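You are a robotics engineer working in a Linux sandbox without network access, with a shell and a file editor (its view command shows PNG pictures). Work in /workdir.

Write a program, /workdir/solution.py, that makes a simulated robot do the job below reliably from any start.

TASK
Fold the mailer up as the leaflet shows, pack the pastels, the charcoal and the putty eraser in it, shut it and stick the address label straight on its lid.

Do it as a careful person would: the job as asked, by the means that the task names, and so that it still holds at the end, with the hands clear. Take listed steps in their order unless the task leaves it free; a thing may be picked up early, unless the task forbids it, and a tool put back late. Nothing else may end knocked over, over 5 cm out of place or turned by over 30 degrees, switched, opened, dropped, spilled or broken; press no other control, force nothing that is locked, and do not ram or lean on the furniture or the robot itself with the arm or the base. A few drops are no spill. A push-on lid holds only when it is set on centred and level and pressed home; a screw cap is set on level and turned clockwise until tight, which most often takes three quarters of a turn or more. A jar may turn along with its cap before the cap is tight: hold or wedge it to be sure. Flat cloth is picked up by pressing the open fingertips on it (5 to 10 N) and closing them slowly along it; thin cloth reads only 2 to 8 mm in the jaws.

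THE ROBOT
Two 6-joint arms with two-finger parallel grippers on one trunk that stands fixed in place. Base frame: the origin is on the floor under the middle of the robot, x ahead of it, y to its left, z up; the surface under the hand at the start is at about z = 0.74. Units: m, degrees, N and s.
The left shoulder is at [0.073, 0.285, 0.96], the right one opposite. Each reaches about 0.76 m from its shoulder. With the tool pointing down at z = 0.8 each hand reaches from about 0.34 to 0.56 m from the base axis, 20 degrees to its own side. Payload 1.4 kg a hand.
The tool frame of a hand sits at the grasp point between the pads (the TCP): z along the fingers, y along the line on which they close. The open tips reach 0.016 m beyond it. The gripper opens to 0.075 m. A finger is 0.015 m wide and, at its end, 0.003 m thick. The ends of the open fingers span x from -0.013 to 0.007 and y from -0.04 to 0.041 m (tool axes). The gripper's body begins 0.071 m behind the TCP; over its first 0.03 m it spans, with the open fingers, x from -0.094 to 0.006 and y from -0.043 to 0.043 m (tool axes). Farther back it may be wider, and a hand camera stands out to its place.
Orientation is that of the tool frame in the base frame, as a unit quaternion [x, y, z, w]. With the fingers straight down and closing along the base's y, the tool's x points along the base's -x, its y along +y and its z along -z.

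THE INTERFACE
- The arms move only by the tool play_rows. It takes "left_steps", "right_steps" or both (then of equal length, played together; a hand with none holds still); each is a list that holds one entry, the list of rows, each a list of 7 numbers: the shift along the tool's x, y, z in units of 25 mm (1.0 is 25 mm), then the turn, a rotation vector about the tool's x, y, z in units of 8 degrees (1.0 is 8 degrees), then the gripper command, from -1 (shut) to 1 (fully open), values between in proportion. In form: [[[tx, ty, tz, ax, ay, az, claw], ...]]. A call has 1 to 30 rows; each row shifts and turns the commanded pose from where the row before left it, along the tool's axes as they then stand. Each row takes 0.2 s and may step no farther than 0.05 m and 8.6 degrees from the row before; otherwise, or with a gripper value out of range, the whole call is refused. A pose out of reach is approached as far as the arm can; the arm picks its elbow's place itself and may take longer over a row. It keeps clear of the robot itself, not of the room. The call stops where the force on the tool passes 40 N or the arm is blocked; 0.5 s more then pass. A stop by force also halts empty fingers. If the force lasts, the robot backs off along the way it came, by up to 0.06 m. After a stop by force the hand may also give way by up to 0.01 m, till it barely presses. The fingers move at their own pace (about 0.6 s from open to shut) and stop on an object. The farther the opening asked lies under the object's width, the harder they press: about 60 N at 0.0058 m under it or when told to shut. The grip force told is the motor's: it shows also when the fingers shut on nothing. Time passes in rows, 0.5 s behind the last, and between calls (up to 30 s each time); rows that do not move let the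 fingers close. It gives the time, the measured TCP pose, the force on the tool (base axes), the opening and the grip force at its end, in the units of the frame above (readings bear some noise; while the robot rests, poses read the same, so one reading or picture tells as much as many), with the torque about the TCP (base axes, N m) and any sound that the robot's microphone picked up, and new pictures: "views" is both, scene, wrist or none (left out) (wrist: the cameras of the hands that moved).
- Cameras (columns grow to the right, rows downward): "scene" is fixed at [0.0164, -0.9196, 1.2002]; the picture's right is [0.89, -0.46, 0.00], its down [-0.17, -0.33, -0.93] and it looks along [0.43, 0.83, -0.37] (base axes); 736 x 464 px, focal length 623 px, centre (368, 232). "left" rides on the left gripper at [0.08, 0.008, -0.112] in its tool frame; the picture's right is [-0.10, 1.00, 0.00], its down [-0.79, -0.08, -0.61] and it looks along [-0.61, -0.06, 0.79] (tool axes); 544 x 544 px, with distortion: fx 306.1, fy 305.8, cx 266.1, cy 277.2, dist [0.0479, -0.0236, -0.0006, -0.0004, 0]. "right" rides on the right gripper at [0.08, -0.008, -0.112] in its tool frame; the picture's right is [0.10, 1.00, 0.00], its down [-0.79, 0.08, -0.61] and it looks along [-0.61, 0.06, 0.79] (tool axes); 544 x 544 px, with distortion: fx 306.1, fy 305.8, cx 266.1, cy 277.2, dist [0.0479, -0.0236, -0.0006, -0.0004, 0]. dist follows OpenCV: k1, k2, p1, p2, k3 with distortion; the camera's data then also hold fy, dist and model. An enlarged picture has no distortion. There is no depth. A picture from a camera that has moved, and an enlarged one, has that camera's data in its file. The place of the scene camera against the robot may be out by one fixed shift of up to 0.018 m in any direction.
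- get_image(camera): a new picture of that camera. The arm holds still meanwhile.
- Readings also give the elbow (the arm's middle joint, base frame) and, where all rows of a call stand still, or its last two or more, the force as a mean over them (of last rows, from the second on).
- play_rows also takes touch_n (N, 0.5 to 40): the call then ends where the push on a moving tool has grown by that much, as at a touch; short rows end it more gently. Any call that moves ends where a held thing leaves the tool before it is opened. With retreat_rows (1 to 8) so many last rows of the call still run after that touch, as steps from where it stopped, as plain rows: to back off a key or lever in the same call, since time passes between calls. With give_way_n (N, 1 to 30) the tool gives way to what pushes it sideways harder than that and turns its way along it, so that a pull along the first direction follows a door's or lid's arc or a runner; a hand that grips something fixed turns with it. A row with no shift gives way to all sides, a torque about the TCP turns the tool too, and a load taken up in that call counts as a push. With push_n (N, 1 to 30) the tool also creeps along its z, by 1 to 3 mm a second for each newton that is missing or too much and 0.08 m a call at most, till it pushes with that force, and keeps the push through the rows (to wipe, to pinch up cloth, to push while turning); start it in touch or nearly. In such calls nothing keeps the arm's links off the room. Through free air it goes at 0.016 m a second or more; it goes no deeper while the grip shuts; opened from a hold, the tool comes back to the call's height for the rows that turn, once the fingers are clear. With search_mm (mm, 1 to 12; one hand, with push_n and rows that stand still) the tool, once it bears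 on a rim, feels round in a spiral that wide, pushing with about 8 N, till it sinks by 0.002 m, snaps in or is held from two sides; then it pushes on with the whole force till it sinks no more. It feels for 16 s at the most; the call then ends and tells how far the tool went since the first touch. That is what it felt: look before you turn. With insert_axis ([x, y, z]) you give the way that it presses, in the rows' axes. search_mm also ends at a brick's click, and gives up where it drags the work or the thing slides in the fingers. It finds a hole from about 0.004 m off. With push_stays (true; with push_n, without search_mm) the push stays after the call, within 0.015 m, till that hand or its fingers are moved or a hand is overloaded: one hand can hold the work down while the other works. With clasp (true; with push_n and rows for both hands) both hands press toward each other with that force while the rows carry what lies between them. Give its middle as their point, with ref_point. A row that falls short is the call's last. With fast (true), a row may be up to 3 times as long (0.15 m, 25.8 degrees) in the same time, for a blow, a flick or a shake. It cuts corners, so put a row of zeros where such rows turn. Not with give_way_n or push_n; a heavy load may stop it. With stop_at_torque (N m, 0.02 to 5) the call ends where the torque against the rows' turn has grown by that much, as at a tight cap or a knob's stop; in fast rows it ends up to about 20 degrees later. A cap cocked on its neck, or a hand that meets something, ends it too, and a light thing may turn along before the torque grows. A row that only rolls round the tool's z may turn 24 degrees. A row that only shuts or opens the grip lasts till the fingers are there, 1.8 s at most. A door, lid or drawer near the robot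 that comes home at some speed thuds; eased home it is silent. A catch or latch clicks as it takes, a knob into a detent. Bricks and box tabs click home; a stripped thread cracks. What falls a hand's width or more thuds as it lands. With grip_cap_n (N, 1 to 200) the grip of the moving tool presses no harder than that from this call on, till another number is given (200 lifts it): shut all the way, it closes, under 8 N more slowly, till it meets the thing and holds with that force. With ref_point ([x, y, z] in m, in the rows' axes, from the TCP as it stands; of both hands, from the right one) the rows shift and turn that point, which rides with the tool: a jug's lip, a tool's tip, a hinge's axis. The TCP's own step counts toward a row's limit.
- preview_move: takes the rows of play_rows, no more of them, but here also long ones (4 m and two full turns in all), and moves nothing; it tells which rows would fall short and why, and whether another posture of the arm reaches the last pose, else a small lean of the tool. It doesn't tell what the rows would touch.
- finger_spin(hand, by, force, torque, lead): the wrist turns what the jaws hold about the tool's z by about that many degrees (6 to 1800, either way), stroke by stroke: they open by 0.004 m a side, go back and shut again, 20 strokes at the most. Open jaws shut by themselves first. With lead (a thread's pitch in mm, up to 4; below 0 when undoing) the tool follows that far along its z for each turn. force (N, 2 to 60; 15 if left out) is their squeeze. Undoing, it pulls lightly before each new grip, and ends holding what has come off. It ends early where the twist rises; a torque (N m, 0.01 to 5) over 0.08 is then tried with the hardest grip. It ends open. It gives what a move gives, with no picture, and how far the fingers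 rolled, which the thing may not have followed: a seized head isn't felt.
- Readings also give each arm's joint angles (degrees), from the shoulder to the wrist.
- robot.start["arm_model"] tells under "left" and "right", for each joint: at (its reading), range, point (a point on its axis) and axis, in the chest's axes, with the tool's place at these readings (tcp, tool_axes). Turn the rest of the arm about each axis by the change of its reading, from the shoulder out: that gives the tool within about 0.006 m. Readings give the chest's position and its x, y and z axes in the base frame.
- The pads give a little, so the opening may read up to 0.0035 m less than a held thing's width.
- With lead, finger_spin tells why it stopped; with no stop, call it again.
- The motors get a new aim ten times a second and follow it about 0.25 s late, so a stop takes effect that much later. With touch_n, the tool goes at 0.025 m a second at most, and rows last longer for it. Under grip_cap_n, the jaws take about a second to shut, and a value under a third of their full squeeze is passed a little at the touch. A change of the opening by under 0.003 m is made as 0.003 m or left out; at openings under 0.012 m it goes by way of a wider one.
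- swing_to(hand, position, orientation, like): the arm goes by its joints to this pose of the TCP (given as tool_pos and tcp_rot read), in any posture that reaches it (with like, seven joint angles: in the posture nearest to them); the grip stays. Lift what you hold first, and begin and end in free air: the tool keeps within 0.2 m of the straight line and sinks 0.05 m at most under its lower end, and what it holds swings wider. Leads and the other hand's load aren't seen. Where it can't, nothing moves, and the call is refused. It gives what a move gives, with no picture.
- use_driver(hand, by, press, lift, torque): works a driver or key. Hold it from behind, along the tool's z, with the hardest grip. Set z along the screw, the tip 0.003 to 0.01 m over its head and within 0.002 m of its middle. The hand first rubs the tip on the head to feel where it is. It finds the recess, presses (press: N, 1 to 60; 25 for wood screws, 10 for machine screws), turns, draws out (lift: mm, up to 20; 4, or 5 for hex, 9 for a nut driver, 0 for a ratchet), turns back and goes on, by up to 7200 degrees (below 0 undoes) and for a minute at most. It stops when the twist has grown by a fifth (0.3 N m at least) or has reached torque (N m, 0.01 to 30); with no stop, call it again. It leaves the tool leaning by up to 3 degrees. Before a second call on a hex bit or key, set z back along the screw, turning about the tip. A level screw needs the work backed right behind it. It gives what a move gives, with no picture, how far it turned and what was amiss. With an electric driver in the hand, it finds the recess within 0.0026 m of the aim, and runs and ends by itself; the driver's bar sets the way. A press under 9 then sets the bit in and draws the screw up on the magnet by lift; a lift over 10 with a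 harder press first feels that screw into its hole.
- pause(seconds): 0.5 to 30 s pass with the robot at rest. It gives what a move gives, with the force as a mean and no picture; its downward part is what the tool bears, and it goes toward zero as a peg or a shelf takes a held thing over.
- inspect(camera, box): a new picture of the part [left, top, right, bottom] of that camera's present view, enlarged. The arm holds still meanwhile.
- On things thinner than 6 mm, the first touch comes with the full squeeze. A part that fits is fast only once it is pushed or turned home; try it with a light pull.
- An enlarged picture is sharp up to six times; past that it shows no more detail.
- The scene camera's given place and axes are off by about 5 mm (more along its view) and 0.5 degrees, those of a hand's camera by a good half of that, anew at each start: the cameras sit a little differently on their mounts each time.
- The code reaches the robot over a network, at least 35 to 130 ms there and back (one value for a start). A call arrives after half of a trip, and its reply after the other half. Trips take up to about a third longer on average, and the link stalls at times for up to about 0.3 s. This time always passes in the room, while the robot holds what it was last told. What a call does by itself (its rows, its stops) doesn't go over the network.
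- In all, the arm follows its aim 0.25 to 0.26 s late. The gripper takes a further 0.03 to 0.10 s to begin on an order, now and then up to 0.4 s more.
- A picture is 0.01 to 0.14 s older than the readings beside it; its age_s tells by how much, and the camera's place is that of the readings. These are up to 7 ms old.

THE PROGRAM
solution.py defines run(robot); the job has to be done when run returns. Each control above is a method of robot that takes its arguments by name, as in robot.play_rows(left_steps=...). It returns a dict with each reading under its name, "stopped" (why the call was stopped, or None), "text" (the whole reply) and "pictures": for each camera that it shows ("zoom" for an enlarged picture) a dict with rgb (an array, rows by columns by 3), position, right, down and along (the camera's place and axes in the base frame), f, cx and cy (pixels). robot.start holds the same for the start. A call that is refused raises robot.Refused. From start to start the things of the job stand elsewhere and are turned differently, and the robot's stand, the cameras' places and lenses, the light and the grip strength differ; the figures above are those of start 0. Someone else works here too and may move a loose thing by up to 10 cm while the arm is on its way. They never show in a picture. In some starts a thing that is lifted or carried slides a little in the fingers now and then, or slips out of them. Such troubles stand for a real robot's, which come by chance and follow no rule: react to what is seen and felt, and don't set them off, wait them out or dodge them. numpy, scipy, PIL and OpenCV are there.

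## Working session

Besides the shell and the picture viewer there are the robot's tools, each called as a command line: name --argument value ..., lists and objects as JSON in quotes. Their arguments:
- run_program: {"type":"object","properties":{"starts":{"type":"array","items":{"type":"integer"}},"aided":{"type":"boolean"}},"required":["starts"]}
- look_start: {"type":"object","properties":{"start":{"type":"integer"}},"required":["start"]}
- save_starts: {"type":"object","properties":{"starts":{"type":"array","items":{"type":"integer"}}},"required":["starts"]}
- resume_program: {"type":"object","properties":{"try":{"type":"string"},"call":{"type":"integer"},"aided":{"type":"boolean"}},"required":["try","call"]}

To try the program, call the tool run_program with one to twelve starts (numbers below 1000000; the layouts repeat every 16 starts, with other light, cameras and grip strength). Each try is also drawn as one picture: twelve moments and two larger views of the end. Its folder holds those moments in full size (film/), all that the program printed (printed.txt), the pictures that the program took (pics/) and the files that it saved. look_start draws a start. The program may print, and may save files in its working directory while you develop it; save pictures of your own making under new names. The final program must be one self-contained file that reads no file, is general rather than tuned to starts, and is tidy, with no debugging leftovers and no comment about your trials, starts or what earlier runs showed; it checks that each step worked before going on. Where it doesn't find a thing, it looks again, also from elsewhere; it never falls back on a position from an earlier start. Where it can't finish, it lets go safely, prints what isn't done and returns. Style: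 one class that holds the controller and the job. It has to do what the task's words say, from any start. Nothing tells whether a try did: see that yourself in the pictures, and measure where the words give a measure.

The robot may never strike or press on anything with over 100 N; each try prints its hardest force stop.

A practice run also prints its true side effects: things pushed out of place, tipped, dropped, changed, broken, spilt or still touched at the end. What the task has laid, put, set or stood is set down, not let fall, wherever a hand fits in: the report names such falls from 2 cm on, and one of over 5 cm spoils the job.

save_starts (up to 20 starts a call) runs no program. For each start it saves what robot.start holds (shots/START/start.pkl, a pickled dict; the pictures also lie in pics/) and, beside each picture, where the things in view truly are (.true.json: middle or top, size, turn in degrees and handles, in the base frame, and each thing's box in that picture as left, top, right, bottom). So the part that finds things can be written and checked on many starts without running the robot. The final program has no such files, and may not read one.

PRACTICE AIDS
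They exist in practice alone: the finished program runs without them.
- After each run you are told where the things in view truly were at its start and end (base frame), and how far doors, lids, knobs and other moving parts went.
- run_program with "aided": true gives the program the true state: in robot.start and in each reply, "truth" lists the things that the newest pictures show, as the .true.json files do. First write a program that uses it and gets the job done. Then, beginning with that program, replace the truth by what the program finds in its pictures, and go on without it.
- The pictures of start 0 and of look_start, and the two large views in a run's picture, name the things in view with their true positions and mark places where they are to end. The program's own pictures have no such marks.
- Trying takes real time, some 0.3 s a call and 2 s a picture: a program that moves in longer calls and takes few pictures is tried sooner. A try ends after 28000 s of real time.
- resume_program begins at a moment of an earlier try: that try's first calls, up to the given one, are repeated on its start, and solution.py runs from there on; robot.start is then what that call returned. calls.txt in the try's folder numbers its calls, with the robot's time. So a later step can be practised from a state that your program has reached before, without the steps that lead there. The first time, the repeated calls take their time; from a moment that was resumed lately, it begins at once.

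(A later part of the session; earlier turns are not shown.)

```bash
cd /workdir; cat dev/ctl.py
```

```text
# ---------------------------------------------------------------- the job

PARKED = np.array([-8, 4, 101, 73, 90, -8.0])
SURVEY = np.array([(0, 21, 103, 67, 51, -8), (27, -18, 144, -1, 81, 26), (72, 7, 120, 52, 134, -43),
                   (57, 53, 52, 76, 104, -74), (63, 38, 62, 78, 130, 66)], float)
POINT = np.array([0, 0, TIP])
UP = np.array([0, 0, 1.0])
# The way of the fingertip that rolls a side in: its place across the mailer and above the table (mm), the hand's
# lean, the opening (mm), the push (N) and the three creases' angles. The other finger backs the outer wall.
ROLL = np.array([
    (251, 5, 0, 0, 0, 0, 0, 0, 15), (244, 5, 3, 0, -2.5, 0, 0, 0, 16), (235, 18, 12, 0, -3, 1, 0, 1, 22),
    (220, 34, 24, 0, -3, 1, 0, 6, 34), (201, 46, 34, 0, -2.5, 1, 2, 12, 48), (188, 31, 35, 0, -2, -1, 0, 9, 54),
    (179, 57, 35, 0, -2, 1, 16, 10, 46), (158, 81, 35, 0, -2.5, 1, 36, 9, 42), (128, 95, 30, 0, -2.5, 0, 57, 8, 38),
    (104, 98, 28, 20, -2.5, -1, 74, 6, 35), (72, 88, 28, 53, -3, -3, 90, 15, 48), (59, 74, 24, 56, -2, -4, 90, 47, 50),
    (59, 57, 14, 51, -1, -4, 90, 68, 54), (63, 39, 4, 42, 0, -3, 89, 82, 62), (69, 16, 0, 32, 0, 0, 90, 85, 75)], float)
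# How the open fingers get onto a side that has sprung out again.
REROLL = np.vstack([[(106, 112, 30, 64, 0, 0, 48, 35, 70), (104, 82, 30, 64, 0, -1, 50, 35, 75),
                     (80, 84, 28, 56, -2, -2, 78, 35, 70)], ROLL[-4:]])
SIDE_HOME = {"fear": 89.6, "bear": 89.6, "outer": 89.6, "top": 86, "inner": 93}
LID_GRIP = {h: grip_on("lid", (s * 76, 184), (-s * 0.77, -0.64), (s, 0)) for h, s in SIDE.items()}
ON_LABEL = rx(46) @ ry(-30) @ down(0)
CORNER = np.array([-7.5 * MM, 0, TIP])
# The way of the fingertips that lay the label down: their place along the lid and above it (mm).
LAYING = [(2.5, 77), (-8, 66), (-17, 54), (-24, 40), (-27, 27), (-29, 16)]
BOARD, FEEDER = TABLE + 8 * MM, TABLE + 75 * MM
GOODS_PLACES = [(0.42, -0.34), (0.3, -0.34), (0.52, -0.34), (0.42, -0.48), (0.3, -0.48), (0.42, -0.22)]
LABEL_PLACES = [(0.39, 0.38), (0.3, 0.36), (0.47, 0.4), (0.36, 0.5), (0.36, 0.25)]
# For each of the goods: how far from its middle it is gripped (mm), with what force (N), and where in the mailer
# its right end is set down (mm).
PACKING = {"charcoal": (10, 10, (62, 8)), "pastels": (18, 10, (27, -7)), "putty eraser": (0, 6, (76, -7))}


def as_rows(steps, openings):
    return [np.r_[step[:3] / 0.025, np.degrees(step[3:]) / 8, np.clip(opening / 37.5 - 1, -1, 1)].tolist()
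            for step, opening in zip(steps, openings)]


class Unfinished(Exception):
    """A step has not had its effect."""


def require(condition, trouble):
    if not condition:
        raise Unfinished(trouble)


class Job:
    def __init__(self, robot):
        self.robot = robot
        self.reply = robot.start
        chest = np.array(robot.start["chest position"])
        self.chain = {h: make_chain(robot.start["arm_model"][h], chest) for h in HANDS}
        self.errors = {h: ERROR_MEAN.copy() for h in HANDS}
        self.mount = dict(MOUNTS)
        self.heading = {h: np.zeros(6) for h in HANDS}
        self.opening = {h: 75 for h in HANDS}
        self.command, self.aimed, self.goal = {}, {}, {}
        for h in HANDS:
            self.resync(h)
        self.mailer = self.home = self.label = self.carrier = self.clamping = self.pin = self.set_down = None
        self.angles = dict.fromkeys(list(PANELS)[1:], 0.0)
        self.locked = set()
        self.holding = {}
        self.clicks = 0

    # ------------------------------------------------------------ readings

    def joints(self, h):
        return np.array(self.reply[h + "_joint angles"])[JOINTS]

    def read_pose(self, h):
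        return pose(self.reply[h + "_tool_pos"], Rotation.from_quat(self.reply[h + "_tcp_rot"]).as_matrix())

    def gap(self, h):
        return self.reply[h + "_finger_gap"]

    def force(self, h):
        return np.array(self.reply[h + "_wrist_force"])

    def hand(self, h):
        """Where the hand truly is."""
        q, chain = self.joints(h), self.chain[h]
        return self.read_pose(h) @ inv(forward(chain, q)[0]) @ self.posed(h, q - PLAY * self.heading[h])

    def posed(self, h, q):
        return true_forward(self.chain[h], self.errors[h], q)

    def tip(self, h, local=POINT):
        """A point of the hand in the mailer's frame, in millimetres."""
        return apply(inv(self.mailer) @ self.hand(h), local) / MM

    def take(self, reply):
        before = {h: self.joints(h) for h in HANDS}
        self.reply = reply
        self.clicks += reply["text"].count("click")
        for h in HANDS:
            moved = self.joints(h) - before[h]
            self.heading[h] = np.clip(self.heading[h] + moved / 0.15 * (np.abs(moved) > 0.15), -1, 1)
        if self.carrier:
            h, grip = self.carrier
            T = self.hand(h) @ grip
            self.mailer = flat_pose(T[0, 3], T[1, 3], yaw_of(T))

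    def attach(self, h):
        """From now on the mailer is taken to move with this hand."""
        self.carrier = h, inv(self.hand(h)) @ self.mailer

    def resync(self, h):
        self.command[h], self.aimed[h], self.goal[h] = self.read_pose(h), self.joints(h), self.hand(h)

    # ------------------------------------------------------------ motion

    def at(self, point, R, local=POINT):
        """The hand's pose with its point `local` on `point` (mm) and turned by R, both in the mailer's frame."""
        return self.mailer @ hand_at(np.array(point, float) * MM, R, local)

    def posture(self, h, goal):
        q, margin = any_inverse(self.chain[h], self.errors[h], goal)
        if margin < 0.5:
            raise Unfinished(f"the {h} hand can't reach {np.round(goal[:3, 3], 3)}: {np.round(q)}")
        return q

    def pressing(self, h, point, R, force, local=POINT, moment=(0, 0, 0)):
        """As `at`, but so far beyond that the soft joints push there with `force` and twist with `moment`."""
        q = self.posture(h, self.at(point, R, local))
        T, points, axes = forward(self.chain[h], q)
        M = self.mailer[:3, :3]
        torque = np.cross(axes, apply(T, local) - points) @ M @ force + axes @ M @ moment
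        return self.posed(h, q + np.degrees(torque / STIFFNESS))

    def move(self, paths, speed=0.15, rest=0, jaws=None, **options):
        """Takes each hand through its poses, in step with the other; `jaws` is the opening (mm), or one for each pose."""
        paths = {h: [p] if isinstance(p, np.ndarray) else list(p) for h, p in paths.items()}
        legs = max(map(len, paths.values()))
        paths = {h: [self.goal[h]] + p + p[-1:] * (legs - len(p)) for h, p in paths.items()}
        goals, marks = {h: [] for h in paths}, []
        for i in range(legs):
            steps = [untwist(inv(p[i]) @ p[i + 1]) for p in paths.values()]
            n = max(max(np.linalg.norm(s[:3]) / (0.2 * speed), np.degrees(np.linalg.norm(s[3:])) / 7.5) for s in steps)
            n = max(1, int(np.ceil(n - 1e-6)))
            marks.append(n + (marks[-1] if marks else -1))
            for h, p in paths.items():
                goals[h] += [blend(p[i], p[i + 1], k / n) for k in range(1, n)] + [p[i + 1]]
        goals = {h: g + g[-1:] * rest for h, g in goals.items()}
        openings = {h: np.interp(range(len(g)), marks, np.broadcast_to(self.opening[h] if jaws is None else jaws, legs))
                    for h, g in goals.items()}
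        plans = {h: self.plan(h, g) for h, g in goals.items()}
        for i in range(0, marks[-1] + 1 + rest, 30):
            rows = {h + "_steps": [as_rows(steps[i:i + 30], openings[h][i:i + 30])] for h, (steps, _, _) in plans.items()}
            self.take(self.robot.play_rows(**rows, **options))
            halt = re.search(r"(?:stopped in|the arm can:) rows? (\d+)", self.reply["text"])
            if halt or self.reply["stopped"]:
                done = i + (int(halt[1]) if halt else 1)
                self.opening.update({h: openings[h][done - 1] for h in goals})
                left = {h: g[done:] for h, g in goals.items()}
                return self.go_on(left, speed=speed, jaws=None if jaws is None else list(openings.values())[0][done:], **options)
        for h, (_, self.command[h], self.aimed[h]) in plans.items():
            self.goal[h], self.opening[h] = goals[h][-1], openings[h][-1]

    def go_on(self, paths, **options):
        """Takes up a move that has ended early, unless an arm met something."""
        stopped, idle = self.reply["stopped"], {h: self.goal[h] for h in HANDS if h not in paths}
        for h in HANDS if stopped else paths:
            self.resync(h)
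        short = re.search(r"short by ([\d.]+) m and ([\d.]+) deg", self.reply["text"])
        if stopped and "left the tool" not in stopped or short and (float(short[1]) > 0.012 or float(short[2]) > 6):
            raise Unfinished(stopped or "an arm fell short of its aim")
        if stopped and idle:
            self.move(idle, speed=0.05)
        if all(paths.values()):
            self.move(paths, **options)

    def plan(self, h, goals):
        command, q, steps = self.command[h], self.aimed[h], []
        for goal in goals:
            q, margin = inverse(self.chain[h], self.errors[h], goal, q)
            if margin < 0.3:
                raise Unfinished(f"the {h} hand can't reach {np.round(goal[:3, 3], 3)}: {np.round(q)}")
            T = forward(self.chain[h], q)[0]
            steps.append(untwist(inv(command) @ T))
            command = T
        return steps, command, q

    def glide(self, goals, **options):
        """Takes each hand by its joints to a pose or a posture."""
        ends = {h: g if g.ndim == 1 else self.posture(h, g) for h, g in goals.items()}
        n = max(int(np.abs(q - self.aimed[h]).max() / 4.5) + 1 for h, q in ends.items())
        return self.move({h: [self.posed(h, k) for k in np.linspace(self.aimed[h], q, n + 1)[1:]]
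                          for h, q in ends.items()}, speed=0.24, **options)

    def can_reach(self, h, goal):
        q, margin = any_inverse(self.chain[h], self.errors[h], goal)
        if margin < 4:
            return False
        steps = self.plan(h, [self.posed(h, k) for k in np.linspace(self.aimed[h], q, 9)[1:]])[0]
        return "short" not in self.robot.preview_move(**{h + "_steps": [as_rows(steps, [75] * len(steps))]})["text"]

    def jaws(self, h, opening, **options):
        self.move({h: self.goal[h]}, jaws=opening, **options)

    def rise(self, *hands, height=0.94):
        self.move({h: shifted(self.goal[h], (0, 0, max(0.0, height - self.goal[h][2, 3]))) for h in hands})

    def park(self, *hands):
        away = {h: PARKED for h in hands if np.abs(self.aimed[h] - PARKED).max() > 1}
        if away:
            self.glide(away)

    def settle(self, h, goal, within=1.0 * MM, tries=3, local=POINT):
        """Shifts the command until the fingertips rest at `goal`."""
        for _ in range(tries):
            miss = apply(goal, local) - apply(self.hand(h), local)
            if np.linalg.norm(miss) < within:
                break
            self.move({h: shifted(self.goal[h], miss)}, rest=1)

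    # ------------------------------------------------------------ seeing

    def look(self, h):
        view = make_view(self.robot.get_image(camera=h)["pictures"][h])
        view.hand, view.gap, view.q = h, self.gap(h), self.joints(h) - PLAY * self.heading[h]
        view.slip = view.T @ inv(MOUNTS[h]) @ inv(forward(self.chain[h], self.joints(h))[0])
        view.T = view.slip @ self.posed(h, view.q) @ self.mount[h]
        hide(view, [apply(inv(self.mount[h]), hull) for hull in hand_hulls(view.gap)], 6)
        g = OTHER[h]
        joints = forward(self.chain[g], self.joints(g))[1]
        links = [(self.hand(g), hull) for hull in hand_hulls(self.gap(g)) + WRIST_HULLS]
        links += [(np.eye(4), np.vstack([joints[i] + BALL, joints[i + 1] + BALL])) for i in (2, 3)]
        hide(view, [apply(inv(view.T) @ T, hull) for T, hull in links], 8)
        return view

    def facing(self, eye, target, frame=None):
        """The hand's pose that shows `target` from `eye` (mm) in the part of the picture that the fingers leave free."""
        R = aim(np.subtract(target, eye), -UP) @ ry(15)
        return (self.mailer if frame is None else frame) @ hand_at(np.multiply(eye, MM), R, MOUNTS["left"][:3, 3] * (1, 0, 1))

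    def locate(self, h, view=None, **doubt):
        """Learns the mailer's place and shape from the hand's camera; the named creases may stand anywhere in a range."""
        view = view or self.look(h)
        loose = [name for name, angle in self.angles.items() if abs(angle) > 3 and name not in self.locked]
        for x, y in ((0, 0), (0.07, 0), (-0.07, 0), (0, 0.07), (0, -0.07)):
            fit = fit_mailer(view, self.mailer @ pose((x, y, 0)), self.angles, doubt, loose)
            self.seen(view, fit, doubt)
            if fit and fit.share > (0.65 if x or y else 0.45):
                self.mailer, self.angles = fit.mailer, fit.angles
                if self.carrier:
                    self.attach(self.carrier[0])
                return
        raise Unfinished("the mailer isn't seen where it was")

    def side_view(self, h, **doubt):
        self.glide({h: self.facing((SIDE[h] * 260, -110, 270), (SIDE[h] * 90, 0, 35))}, rest=2)
        self.locate(h, **doubt)

    def sight(self, h, name, near, **search):
        """The pose of a thing's top, if the hand's camera shows it in the plane of `near`."""
        top, score = find_print(self.look(h), name, near, **search)
        self.sighted(name, top, score)
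        return top if score > 0.66 else None

    def search(self, h, name, places, level, **search):
        """Looks down at one place after another until a thing shows."""
        for x, y in places:
            near = flat_pose(x, y, -90, level)
            self.glide({h: self.facing((0, (0.26 - x) * 700, (1.05 - level) / MM), (0, 0, 0), near)}, jaws=75, rest=2)
            top = self.sight(h, name, near, **search)
            if top is not None:
                return top
        raise Unfinished(f"the {name} can't be found")

    def survey(self):
        """Looks at the flat blank from many postures to learn where it and the hands truly are."""
        views = []
        self.rise(*HANDS)
        self.park(*HANDS)
        for h in HANDS:
            for i, q in enumerate(SURVEY):
                self.glide({h: q}, jaws=0 if i == 3 else 75, rest=2)
                view = self.look(h)
                view.blank, view.information, share = fit_blank(view, find_blank(view)[0])
                self.say(h[0] + '%.2f' % share)
                if share > 0.7:
                    views.append(view)
            self.park(h)
            require(sum(view.hand == h for view in views) > 2, f"the {h} hand's camera doesn't show the blank")
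        misfit = self.calibrate(views)
        self.say('misfit', np.round(misfit, 1))
        require(misfit.max() < 12, "the pictures of the blank don't agree")

    def calibrate(self, views):
        """Fits the arms' errors and the blank's place to the pictures of the flat blank."""
        n = len(ERROR_MEAN)
        for h in HANDS:
            self.mount[h] = fit_mount(h, [v for v in views if v.hand == h])
        noise = np.diag(np.array([0.4 * MM] * 3 + [0.002] * 3) ** 2)
        roots = [np.linalg.inv(np.linalg.cholesky(9 * np.linalg.inv(v.information) + noise)) for v in views]

        def residual(x):
            parts = []
            for v, root in zip(views, roots):
                errors = x[:n] if v.hand == "left" else x[n:2 * n]
                camera = v.slip @ true_forward(self.chain[v.hand], errors, v.q) @ self.mount[v.hand]
                parts.append(root @ untwist(inv(camera) @ flat_pose(*x[-3:]) @ inv(v.blank)))
            return np.concatenate(parts)

        seen = views[-1].T @ views[-1].blank
        place = [seen[0, 3], seen[1, 3], yaw_of(seen)]
        x = prior = np.r_[ERROR_MEAN, ERROR_MEAN, place]
        spread = np.r_[ERROR_SPREAD, ERROR_SPREAD, 0.1, 0.1, 20]
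        for scale in (200, 20, 4):
            x, _, r = solve(residual, x, prior, spread, scale, sigma=1, rounds=2)
        self.errors, self.mailer = {"left": x[:n], "right": x[n:2 * n]}, flat_pose(*x[-3:])
        for h in HANDS:
            self.goal[h] = self.posed(h, self.aimed[h])
        return np.abs(r).reshape(-1, 6).max(1)
```

```bash
cd /workdir; cat dev/fold.py
```

```text
    # ------------------------------------------------------------ ways to handle card

    def crease(self, name, **angles):
        """A crease's frame (mm) in the mailer's: x along it, y toward its flap when flat, z to the inner side."""
        panel = PANELS[name]
        frame = panel_poses({**self.angles, **angles})[panel.parent] @ pose(
            panel.pivot, np.column_stack([panel.axis, np.cross(UP, panel.axis), UP]))
        return pose(frame[:3, 3] / MM, frame[:3, :3])

    def hover(self, h, point, R, height=110, **options):
        self.glide({h: self.at((point[0], point[1], height), R)}, **options)

    def hold(self, h, point, R, force=22, height=110):
        """Pins the mailer to the table with the shut fingertips."""
        self.hover(h, point, R, height, jaws=0)
        self.move({h: self.at((*point, 10), R)}, rest=1)
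        self.move({h: [self.at((*point, 2), R), self.pressing(h, (*point, 3), R, (0, 0, -force))]}, speed=0.04)
        self.pin = np.array([*point, 3.0])
        self.note(h, 'hold')

    def lift_off(self, *hands, height=110):
        """Takes the load off the hands, then lifts them straight up."""
        rests = {h: self.hand(h) for h in hands}
        self.move({h: [shifted(T, (0, 0, 5 * MM)), shifted(T, (0, 0, TABLE + height * MM - apply(T, POINT)[2]))]
                   for h, T in rests.items()})

    def toward_pin(self, point, force, most=0.6):
        """The force, with its level part turned toward the finger that holds the mailer so that this won't spin."""
        level, way = force * (1, 1, 0), unit((self.pin - point) * (1, 1, 0))
        side = np.cross(UP, level)
        return force + side * np.clip(way @ side / max(way @ level, 1e-6), -most, most)

    def drag(self, goal, across, level):
        """Slides the mailer to `goal` under a fingertip of each hand, `across` from its middle and at that `level` (mm)."""
        spots = {h: np.array([s * across, np.clip(350 + level - apply(self.mailer, (s * across * MM, 0, 0))[0] / MM, -40, 40), level])
                 for h, s in SIDE.items()}
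        R = {h: ry(SIDE[h] * 10) @ rx(5) @ down(-90) for h in HANDS}
        self.glide({h: self.at(spots[h] + (0, 0, 100 - level / 2), R[h]) for h in HANDS}, jaws=0, rest=2)
        self.locate("right")
        self.move({h: self.at(spots[h] + (0, 0, 7), R[h]) for h in HANDS}, rest=1)
        self.move({h: self.pressing(h, spots[h], R[h], (0, 0, -9)) for h in HANDS}, speed=0.04)
        start, paths, touch = self.mailer, {h: [] for h in HANDS}, {h: self.tip(h) * MM for h in HANDS}
        for u in np.linspace(0, 1, 6):
            self.mailer = blend(start, goal, u)
            for h in HANDS:
                way = (apply(goal, spots[h] * MM) - apply(start, spots[h] * MM)) @ self.mailer[:3, :3]
                pull = 6 * way / max(np.linalg.norm(way), 10 * MM)
                paths[h].append(self.pressing(h, spots[h], R[h], pull + (0, 0, -9)))
        self.move(paths, speed=0.08, rest=1)
        for _ in range(5):
            miss = {h: (apply(goal, touch[h]) - apply(self.hand(h), POINT)) * (1, 1, 0) for h in HANDS}
            if max(map(np.linalg.norm, miss.values())) < 3 * MM:
                break
            self.move({h: shifted(self.goal[h], miss[h]) for h in HANDS}, speed=0.05)
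        self.lift_off(*HANDS, height=110 + level / 2)

    def at_home(self, within):
        miss = inv(self.home) @ self.mailer
        return np.linalg.norm(miss[:2, 3]) < within * MM and abs(yaw_of(miss)) < within / 2.8

    def slide_home(self, across, level, within):
        for _ in range(4):
            if self.at_home(within):
                return
            self.drag(self.home, across, level)
            self.park("left")
            self.side_view("right")
        require(self.at_home(1.5 * within), "the mailer won't slide to its working place")

    def pry(self, h, name, along, edge, upright, rise, press=28):
        """Lifts a flat flap with one hand: a fingertip pins the card at the crease, the other squeezes the flap's
        cut edge, and the hand rolls about the first."""
        C, gap = self.crease(name), min(edge + 6, 74)
        axis, out = C[:3, 0], C[:3, 1]
        side = np.sign(upright[:, 1] @ out)
        corner = -0.007 * np.sign(upright[2, 0]) * (abs(upright[2, 0]) > 0.1)
        outer, R = np.array([corner, side * gap / 2 * MM, TIP]), turn(axis, -2.4) @ upright
        middle, foot = outer * (1, 0, 1), apply(C, (along, edge + 2.5, -1.5))
        self.glide({h: self.at(foot + 100 * UP, rx(15) @ R, outer)}, jaws=gap)
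        for bias in (1.2, 1.2, 1.5, 0.9, 1.2, 1.5):
            self.move({h: self.at(foot + 30 * UP, R, outer)}, jaws=gap, rest=2)
            self.locate(h)
            over = self.at(foot + 7 * UP, R, outer)
            self.move({h: over}, rest=1)
            self.settle(h, over, local=outer)
            spot = apply(inv(self.mailer) @ self.goal[h], middle) / MM * (1, 1, 0) - 1.5 * UP
            self.move({h: [self.at(spot, R, middle)] * 3 + [self.pressing(h, spot, R, (3 - press) * UP, middle, moment * axis)
                                                            for moment in (0.3, bias)]}, speed=0.03, rest=1)
            self.note(h, 'down', outer)
            self.jaws(h, gap - 20, grip_cap_n=9, rest=6)
            inner = np.array([corner, -side * self.gap(h) / 2, TIP])
            pin, spare = self.tip(h, inner) * (1, 1, 0) + 3 * UP, self.gap(h) / MM - edge
            self.note(h, 'pinned', inner)
            if spare > -5:
                for angles, squeeze in (((0, 2, 4, 8), 9), (np.linspace(8, rise, 7), 13)):
                    self.turning({h: [self.pressing(h, pin, turn(axis, angle) @ R, -press * UP, inner,
                                                    crease_moment(name, angle) * axis) for angle in angles]},
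                                 [{name: angle} for angle in angles], speed=0.06, rest=1, grip_cap_n=squeeze)
                self.note(h, 'pried', inner)
                if self.gap(h) > (edge - 9) * MM:
                    self.dwell(h, 'held', 8)
                    self.angles[name] = 15
                    return
            self.angles[name] = 0
            self.withdraw(h, opening=gap, by=25)
            foot = foot + out * (2.5 if spare < -13 else min(spare + 1.5, 0))
        raise Unfinished(f"the {name} flap can't be lifted")

    def hook(self, h, name, along, edge, upright, end, depth=12):
        """Hooks the shut fingers behind the edge of a flap that stands a little up, and pulls it up to `end`."""
        C, begin = self.crease(name), self.angles[name]
        axis, out = C[:3, 0], C[:3, 1]

        def behind(angle, off=0.0):
            roll = turn(axis, np.interp(angle, (begin, 40, 100), (0, 3, 55)))
            point = apply(C @ pose(R=rx(angle)), (along, edge, -1.5)) + roll @ ((3.5 + off) * out - depth * UP)
            return point + UP * max(0, 3 - point[2]), roll @ upright

        point, R = behind(begin, 2)
        self.hover(h, point, R, height=70, jaws=0)
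        self.move({h: self.at(point + 35 * UP, R)}, rest=2)
        self.locate(h, **{name: (0, 40)})
        begin = self.angles[name]
        point, R = behind(begin, 2)
        self.move({h: self.at(point + 20 * UP, R)}, rest=1)
        self.settle(h, self.at(point + 20 * UP, R))
        self.move({h: self.at(point, R)}, speed=0.05, rest=1)
        self.note(h, 'behind')
        angles, path = np.linspace(begin, end, 11), []
        for angle in angles:
            point, R = behind(angle)
            pull = max(crease_moment(name, angle, begin) / (edge * MM), 2)
            force = C[:3, :3] @ rx(angle) @ (0, -pull * np.interp(angle, (70, 100), (1, 2)), pull)
            path.append(self.pressing(h, point, R, self.toward_pin(point, force, np.interp(angle, (70, 100), (0.6, 0)))))
        self.turning({h: path}, [{name: angle} for angle in angles], speed=0.06)
        self.note(h, 'hooked')
        lag = np.linalg.norm(apply(self.goal[h], POINT) - apply(self.hand(h), POINT))
        require(lag > 12 * MM, f"the fingers have slipped off the {name} wall")

    def turning(self, paths, states, **options):
        """Moves the hands while the creases pass through these states."""
        self.move(paths, **options)
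        self.angles.update(states[-1])

    def withdraw(self, *hands, opening, by):
        """Unloads the hands, opens them and draws them back along their fingers."""
        poses = {h: self.hand(h) for h in hands}
        self.move({h: T @ pose((0, 0, -2 * MM)) for h, T in poses.items()}, jaws=opening, grip_cap_n=200, rest=2)
        self.move({h: T @ pose((0, 0, -by * MM)) for h, T in poses.items()})

    def fold(self, h, name, along, edge, upright, end, leans=(0, 20)):
        """Gets under a flap that stands a little up and carries it round to the angle `end`."""
        C = self.crease(name)
        out = C[:3, 1]
        self.hover(h, apply(C, (along, edge + 10, 0)), turn(C[:3, 0], -leans[0]) @ upright, jaws=0, rest=2)
        self.locate(h, **{name: (0, 60)})
        begin = self.angles[name]
        depth = min(15.0, edge * np.sin(np.radians(begin)) - 2)
        path, angles = [], np.linspace(begin, end, int((end - begin) / 9) + 2)
        for angle in angles:
            flap = C @ pose(R=rx(angle))
            R = turn(C[:3, 0], -np.interp(angle, (begin, 70), leans)) @ upright
            slant = np.radians(max(80 - angle, 0))
            point = apply(flap, (along, edge - depth * np.cos(slant), -3.5 - depth * np.sin(slant)))
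            force = flap[:3, :3] @ (0, -2, crease_moment(name, angle, begin) / ((edge - depth / 2) * MM))
            path.append(self.pressing(h, point, R, self.toward_pin(point, force)))
            if angle == begin:
                self.move({h: [self.at(point + 13 * out + 15 * UP, R), self.at(point + 11 * out, R)]})
        self.turning({h: path}, [{name: angle} for angle in angles], speed=0.08)
        self.dwell(h, 'folded')
        back = [apply(C @ pose(R=rx(angle)), (along, reach, -3.5)) for angle, reach in
                ((end - 20, edge - depth + 3), (end - 45, edge), (end - 65, edge + 25))]
        self.turning({h: [self.at(point, R) for point in back]},
                     [{name: angle} for angle in (end - 20, end - 45, 0.6 * end)], speed=0.1)
        self.note(h, 'let go')

    def dwell(self, h, tag, seconds=20):
        self.take(self.robot.pause(seconds=seconds))
        self.note(h, tag)

    def held(self, grip, **angles):
        """The hand's pose in the mailer's frame (mm) when it has `grip` and the creases stand at `angles`."""
        T = panel_poses({**self.angles, **angles})[grip.panel] @ grip.pose
        return T[:3, 3] / MM, T[:3, :3]

    def pinch(self, h, grip, opening=45, **angles):
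        """Comes down along a flap and takes it by its faces, which sets its crease to `angles`."""
        now, (point, R) = self.held(grip)[0], self.held(grip, **angles)
        self.glide({h: self.at(now - 100 * R[:, 2], R)}, jaws=opening, grip_cap_n=200)
        self.move({h: self.at(now, R)}, rest=1)
        self.holding[h] = grip.panel
        self.turning({h: [self.at(point, R)]}, [angles], jaws=0, speed=0.04, rest=3)
        self.note(h, 'pinched')
        require(MM < self.gap(h) < 9 * MM, f"the fingers have missed the {grip.panel} panel")

    def against(self, name, angle, spot, R, off=0.0):
        """Where the shut fingertips are when they lie against a flap's outer face at `spot` of the flat blank."""
        P = panel_poses({**self.angles, name: angle})[name]
        ribs = RIBS @ R.T @ P[:3, :3] + np.array([*spot, 0]) * MM
        over = inside(PANELS[name].shape, ribs[:, :2])
        return apply(P, (spot[0] * MM, spot[1] * MM, -ribs[over, 2].max() - off * MM)) / MM, P[:3, 2]

    def push_round(self, h, name, spot, turned, end, way_in):
        """Pushes a flap that stands in the air round its crease and holds it there till the fold has set."""
        rest, C = self.angles.get(name, 0), self.crease(name)
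        radius = np.linalg.norm(np.cross(np.array([*spot, 1.5]) * MM - PANELS[name].pivot, PANELS[name].axis))
        start = self.against(name, rest, spot, turned(rest), off=15)[0]
        self.glide({h: self.at(start + way_in, turned(rest))}, jaws=0)
        self.move({h: self.at(start, turned(rest))}, rest=1)
        self.note(h, 'behind')
        angles, path = np.linspace(rest, end, int((end - rest) / 10) + 2), []
        for angle in angles:
            point, normal = self.against(name, angle, spot, turned(angle))
            path.append(self.pressing(h, point, turned(angle), normal * crease_moment(name, angle, rest) / radius))
        self.turning({h: path}, [{name: angle} for angle in angles], speed=0.08)
        for _ in range(3):
            miss = (point - self.tip(h)) @ normal
            self.note(h, 'miss %.0f' % miss)
            if miss < 2:
                break
            self.move({h: shifted(self.goal[h], self.mailer[:3, :3] @ normal * min(1.5 * miss, 12) * MM)}, speed=0.05)
        self.dwell(h, 'bent')
        angles = np.linspace(end, 0.6 * end - 15, 6)[1:]
        self.turning({h: [self.at(self.against(name, angle, spot, turned(angle))[0], turned(angle)) for angle in angles]},
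                     [{name: max(angle, 0.6 * end)} for angle in angles])
        self.move({h: shifted(self.goal[h] @ pose((0, 0, -35 * MM)), 25 * MM * UP)})
        self.note(h, 'let go')

    def clamp(self, h, lean=25):
        """Holds the mailer by its front wall, slides it to its working place and presses it to the table."""
        s = SIDE[h]
        if self.holding.get(h) != "front":
            self.release(*HANDS)
            self.clamping = grip_on("front", (s * 45, -105), (-s * np.tan(np.radians(lean)), 1), (s, 0))
            self.pinch(h, self.clamping, front=89)
        elif self.at_home(10):
            return
        self.carrier, grip = None, self.clamping
        self.mailer = self.home
        self.move({h: self.at(*self.held(grip))}, speed=0.06, rest=1)
        self.move({h: self.pressing(h, *self.held(grip), -18 * UP)}, speed=0.04)
        self.attach(h)
        self.pin = self.held(grip)[0]
        self.note(h, 'clamped')

    def release(self, *hands):
        """Has these hands let go of the front wall or the lid and stand back."""
        for h in hands:
            panel = self.holding.pop(h, None)
            if self.carrier and self.carrier[0] == h:
                self.carrier = None
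            if panel == "lid":
                T, way = self.hand(h), (self.mailer[:3, 0] * SIDE[h] * 95 + 35 * UP) * MM
                upright = pose(T[:3, 3], self.at(*self.held(LID_GRIP[h], back=88, lid=-8))[:3, :3])
                self.move({h: T}, jaws=75, rest=3)
                self.move({h: shifted(upright, way)})
            elif panel:
                self.withdraw(h, opening=35, by=60 if panel == "front" else 75)
            self.park(h)

    def leave(self, h, height=150):
        self.lift_off(h, height=height)
        self.park(h)

    # ------------------------------------------------------------ the steps

    def square_up(self):
        """Lays the blank square in the free space between the label feeder and the goods."""
        if self.label is None:
            self.find_label()
        self.work_at(0.37)
        self.slide_home(130, 3, within=7)

    def work_at(self, x, aside=0.0, yaw=-90):
        y = self.label[1, 3] - 0.35
        self.home = flat_pose(x, np.clip(y + aside, min(y, -0.09), max(y, 0.13)), yaw)

    def front_wall(self, h):
        g, s = OTHER[h], SIDE[h]
        if self.angles["front"] < 9:
            self.square_up()
            self.park(g)
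            self.pry(h, "front", -s * 40, 70.3, ry(s * 25) @ down(90 - 90 * s), 41)
            self.withdraw(h, opening=75, by=25)
            self.glide({h: self.at((s * 60, -90, 130), down(90 - 90 * s))}, rest=2)
            self.locate(h, front=(0, 40))
            self.park(h)
            require(self.angles["front"] > 8, "the front wall has fallen flat again")
        self.hold(g, (-s * 42, 24), rx(5) @ ry(-s * 38) @ down(90 + 90 * s), height=110)
        self.fold(h, "front", -s * 32, 70.3, ry(s * 30) @ down(90 - 90 * s), 156)
        self.leave(h, 130)
        self.lift_off(g, height=130)
        self.angles.update(fearL=-26, fearR=-26)
        self.side_view(g, front=(0, 125))
        require(self.angles["front"] > 72, "the front wall doesn't stand")

    def fold_ear(self, h, name, spot, turned, way_in, look):
        look(h, **{name: (-50, 110)})
        if self.angles[name] < 70:
            self.push_round(h, name, spot, turned, 140, way_in)
            self.lift_off(h, height=120)
            look(h, **{name: (-50, 120)})
        require(self.angles[name] > 66, "an ear isn't folded in")

    def front_ear(self, h):
        s = SIDE[h]

        def turned(angle):
            return rx(np.interp(angle, (-30, 10, 120), (3, 10, 0))) @ ry(s * 35) @ down(-90 + 35 * s)

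        self.work_at(0.405)
        self.clamp(OTHER[h])
        self.fold_ear(h, "fear" + h[0].upper(), (s * 135, -85), turned, (s * 40, 0, 60), self.side_view)

    def back_wall(self, h):
        """One hand pulls the wall upright by its ear; the other then takes the lid by a wing and bends the wall over."""
        g, s = OTHER[h], SIDE[h]
        self.work_at(0.37)
        if self.angles["back"] < 38:
            self.clamp(g)
            self.park(h)
            if self.angles["back"] < 9:
                self.pry(h, "back", s * 108, 67.6, down(90 - 90 * s), 38)
                self.withdraw(h, opening=75, by=45)
            self.hook(h, "back", s * 116, 67, ry(s * 25) @ down(90 - 90 * s), 104)
            self.release(g)
            self.angles["back"] = 98
            self.note(h, 'alone')
            self.pinch(g, LID_GRIP[g], 75)
            self.move({g: self.propping(g, 98, 0, 50, 12), h: self.hand(h) @ pose((0, 0, -3 * MM))}, speed=0.05)
            self.move({h: self.goal[h] @ pose((0, 0, -40 * MM))})
            self.leave(h, 170)
        else:
            self.take_lid(g)
        self.note(g, 'has it')
        states = np.linspace((98, 0), (140, -34), 6)[1:]
        self.turning({g: [self.propping(g, a, b, 0.55 * a, 14) for a, b in states]},
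                     [{"back": a, "lid": b} for a, b in states], speed=0.06)
        self.dwell(g, 'bent')
        states = np.linspace((140, -34), (92, -24), 6)[1:]
        self.turning({g: [self.propping(g, a, b, 82, 12) for a, b in states]},
                     [{"back": a, "lid": b} for a, b in states], speed=0.06, rest=2)
        self.note(g, 'propped')
        self.attach(g)

    def take_lid(self, h):
        if self.holding.get(h) != "lid":
            self.release(*HANDS)
            self.pinch(h, LID_GRIP[h], 75, back=88, lid=-8)
            self.move({h: self.propping(h, 92, -24, 82, 12)}, speed=0.05)
            self.attach(h)

    def propping(self, h, back, lid, rest, weight):
        """The pose in which a hand that pinches the lid holds the back wall at an angle and presses it to the table."""
        point, R = self.held(LID_GRIP[h], back=back, lid=lid)
        wall, hinge = crease_moment("back", back, rest), crease_moment("lid", lid)
        arm = rx(back) @ (0, 0.0711, 0)
        force = np.array([0, (-weight * arm[1] - wall + hinge) / arm[2], -weight])
        moment = np.array([hinge, 0, 0]) - np.cross(point * MM - arm - (point[0] * MM, 0.059, 0), force)
        return self.pressing(h, point, R, force, moment=moment)

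    def prop(self, h):
        """Holds the mailer by its lid, with the back wall upright, and slides it to its working place."""
        self.take_lid(h)
        for _ in range(3):
            self.side_view(OTHER[h], back=(50, 115), lid=(-40, 30))
            if self.at_home(8):
                break
            goal = self.home @ inv(self.mailer) @ self.goal[h]
            self.move({h: [blend(self.goal[h], goal, 1.8), goal]}, speed=0.04, rest=1)
            self.note(h, 'rehomed')

    def true_up(self, h, **doubt):
        """Looks at the back wall, which the other hand holds, and has that hand set it upright."""
        g = OTHER[h]
        for _ in range(4):
            self.side_view(h, back=(50, 115), lid=(-40, 30), **doubt)
            miss = self.angles["back"] - 88.5
            if abs(miss) < 2.5:
                break
            self.move({g: shifted(self.goal[g], self.mailer[:3, 1] * np.clip(miss, -12, 12) * MM)}, speed=0.04)

    def back_ear(self, h, look):
        s = SIDE[h]

        def turned(angle):
            swing, out, forward = (np.interp(angle, (-15, 25, 70, 120), k)
                                   for k in ((-20, -5, 30, 55), (52, 56, 45, 45), (-8, 18, 32, 24)))
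            return rx(forward) @ ry(s * out) @ down(-90 + s * swing)

        self.fold_ear(h, "bear" + h[0].upper(), (s * 134, 97), turned, (s * 42, -5, 32), look)

    def side_wall(self, h):
        """Pries the inner wall's end up, rolls the side over the ears and pinches it home."""
        s, tag, y, upright = SIDE[h], h[0].upper(), -8, rx(20) @ down(-90)
        self.park(h)
        if self.angles["top" + tag] + self.angles["inner" + tag] > 70:
            self.hover(h, (s * 135, y), ry(s * 30) @ upright, height=125, jaws=64, grip_cap_n=200)
            return self.roll(h, REROLL)
        if self.angles["inner" + tag] < 9:
            self.pry(h, "inner" + tag, -s * y, 68, upright, 42)
            self.withdraw(h, opening=75, by=30)
        self.hover(h, (s * 235, y), upright, height=100, jaws=0, rest=2)
        self.locate(h, **{"inner" + tag: (0, 40)})
        require(self.angles["inner" + tag] > 8, "the inner wall has fallen flat again")
        start = self.at((s * ROLL[0, 0], y, ROLL[0, 1] + 1), upright)
        self.move({h: shifted(start, 30 * MM * UP)}, grip_cap_n=200)
        self.move({h: start}, speed=0.06, rest=1)
        self.settle(h, start, within=1.5 * MM, tries=2)
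        self.note(h, 'behind')
        self.roll(h, ROLL[1:])

    def roll(self, h, way):
        s, y, upright = SIDE[h], -8, rx(20) @ down(-90)
        names = [part + h[0].upper() for part in ("outer", "top", "inner")]
        path = [self.pressing(h, (s * x, y, z), ry(s * lean) @ upright, np.array([s * push, 0, lift]), (0, s * gap / 2 * MM, TIP))
                for x, z, lean, gap, push, lift in way[:, :6]]
        self.turning({h: path}, [dict(zip(names, k)) for k in way[:, 6:]], jaws=list(way[:, 3]), speed=0.04, rest=3)
        self.note(h, 'forked')
        self.turning({h: [self.at((s * 95, y, 15), upright)]}, [dict(zip(names, (90, 70, 110)))], jaws=0, rest=5)
        self.note(h, 'squeezed')
        self.jaws(h, 0, grip_cap_n=14, rest=2)
        self.turning({h: [self.pressing(h, (s * 95, y, 12), upright, -force * UP) for force in (10, 18)]},
                     [dict(zip(names, (90, 80, 100)))] * 2, speed=0.03, rest=1)
        self.note(h, 'slid')
        self.withdraw(h, opening=30, by=90)

    def press_side(self, h):
        s, names = SIDE[h], [part + h[0].upper() for part in ("outer", "top", "inner")]
        R = rx(8) @ down(90 - 90 * s)
        self.glide({h: self.at((s * 95, 0, 100), R)}, jaws=0)
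        self.move({h: self.at((s * 95, 0, 81), R)}, rest=1)
        self.turning({h: [self.pressing(h, (s * 94, 0, 74), R, -force * UP) for force in (5, 28)]},
                     [dict(zip(names, (90, 88, 92)))] * 2, speed=0.03, rest=1)
        self.note(h, 'pressed')
        self.lift_off(h, height=130)

    def side(self, h):
        """Folds a back ear in and rolls that side over its ears, while the other hand holds the mailer."""
        g, tag = OTHER[h], h[0].upper()
        if self.locked:
            self.work_at(min(0.37, self.label[0, 3] + 0.04), SIDE[h] * 0.04, -94 if h == "right" else -90)
            self.clamp(g)
        else:
            self.prop(g)
        look = self.side_view if self.locked else self.true_up
        if self.angles["bear" + tag] < 66:
            self.back_ear(h, look)
        else:
            look(h)
        if self.locked:
            self.work_at(0.37, SIDE[h] * 0.04)
            self.clamp(g)
        else:
            self.move({g: shifted(self.goal[g], -4 * MM * UP)})
        self.clicks = 0
        self.side_wall(h)
        if self.locked:
            self.release(g)
        for _ in range(2):
            self.press_side(h)
            if self.clicks:
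                break
        else:
            self.angles.update({"top" + tag: 35, "inner" + tag: 70})
            self.side_view(h, **{"outer" + tag: (0, 95)})
            require(self.angles["outer" + tag] > 80, f"the {h} side's tabs haven't clicked home")
        self.lock(front=89.4, back=89.5, **{part + tag: angle for part, angle in SIDE_HOME.items()})
        self.park(h)
        self.release(g)
        self.side_view(h, lid=(-40, 30))

    def lock(self, **angles):
        self.angles.update(angles)
        self.locked.update(angles)
```

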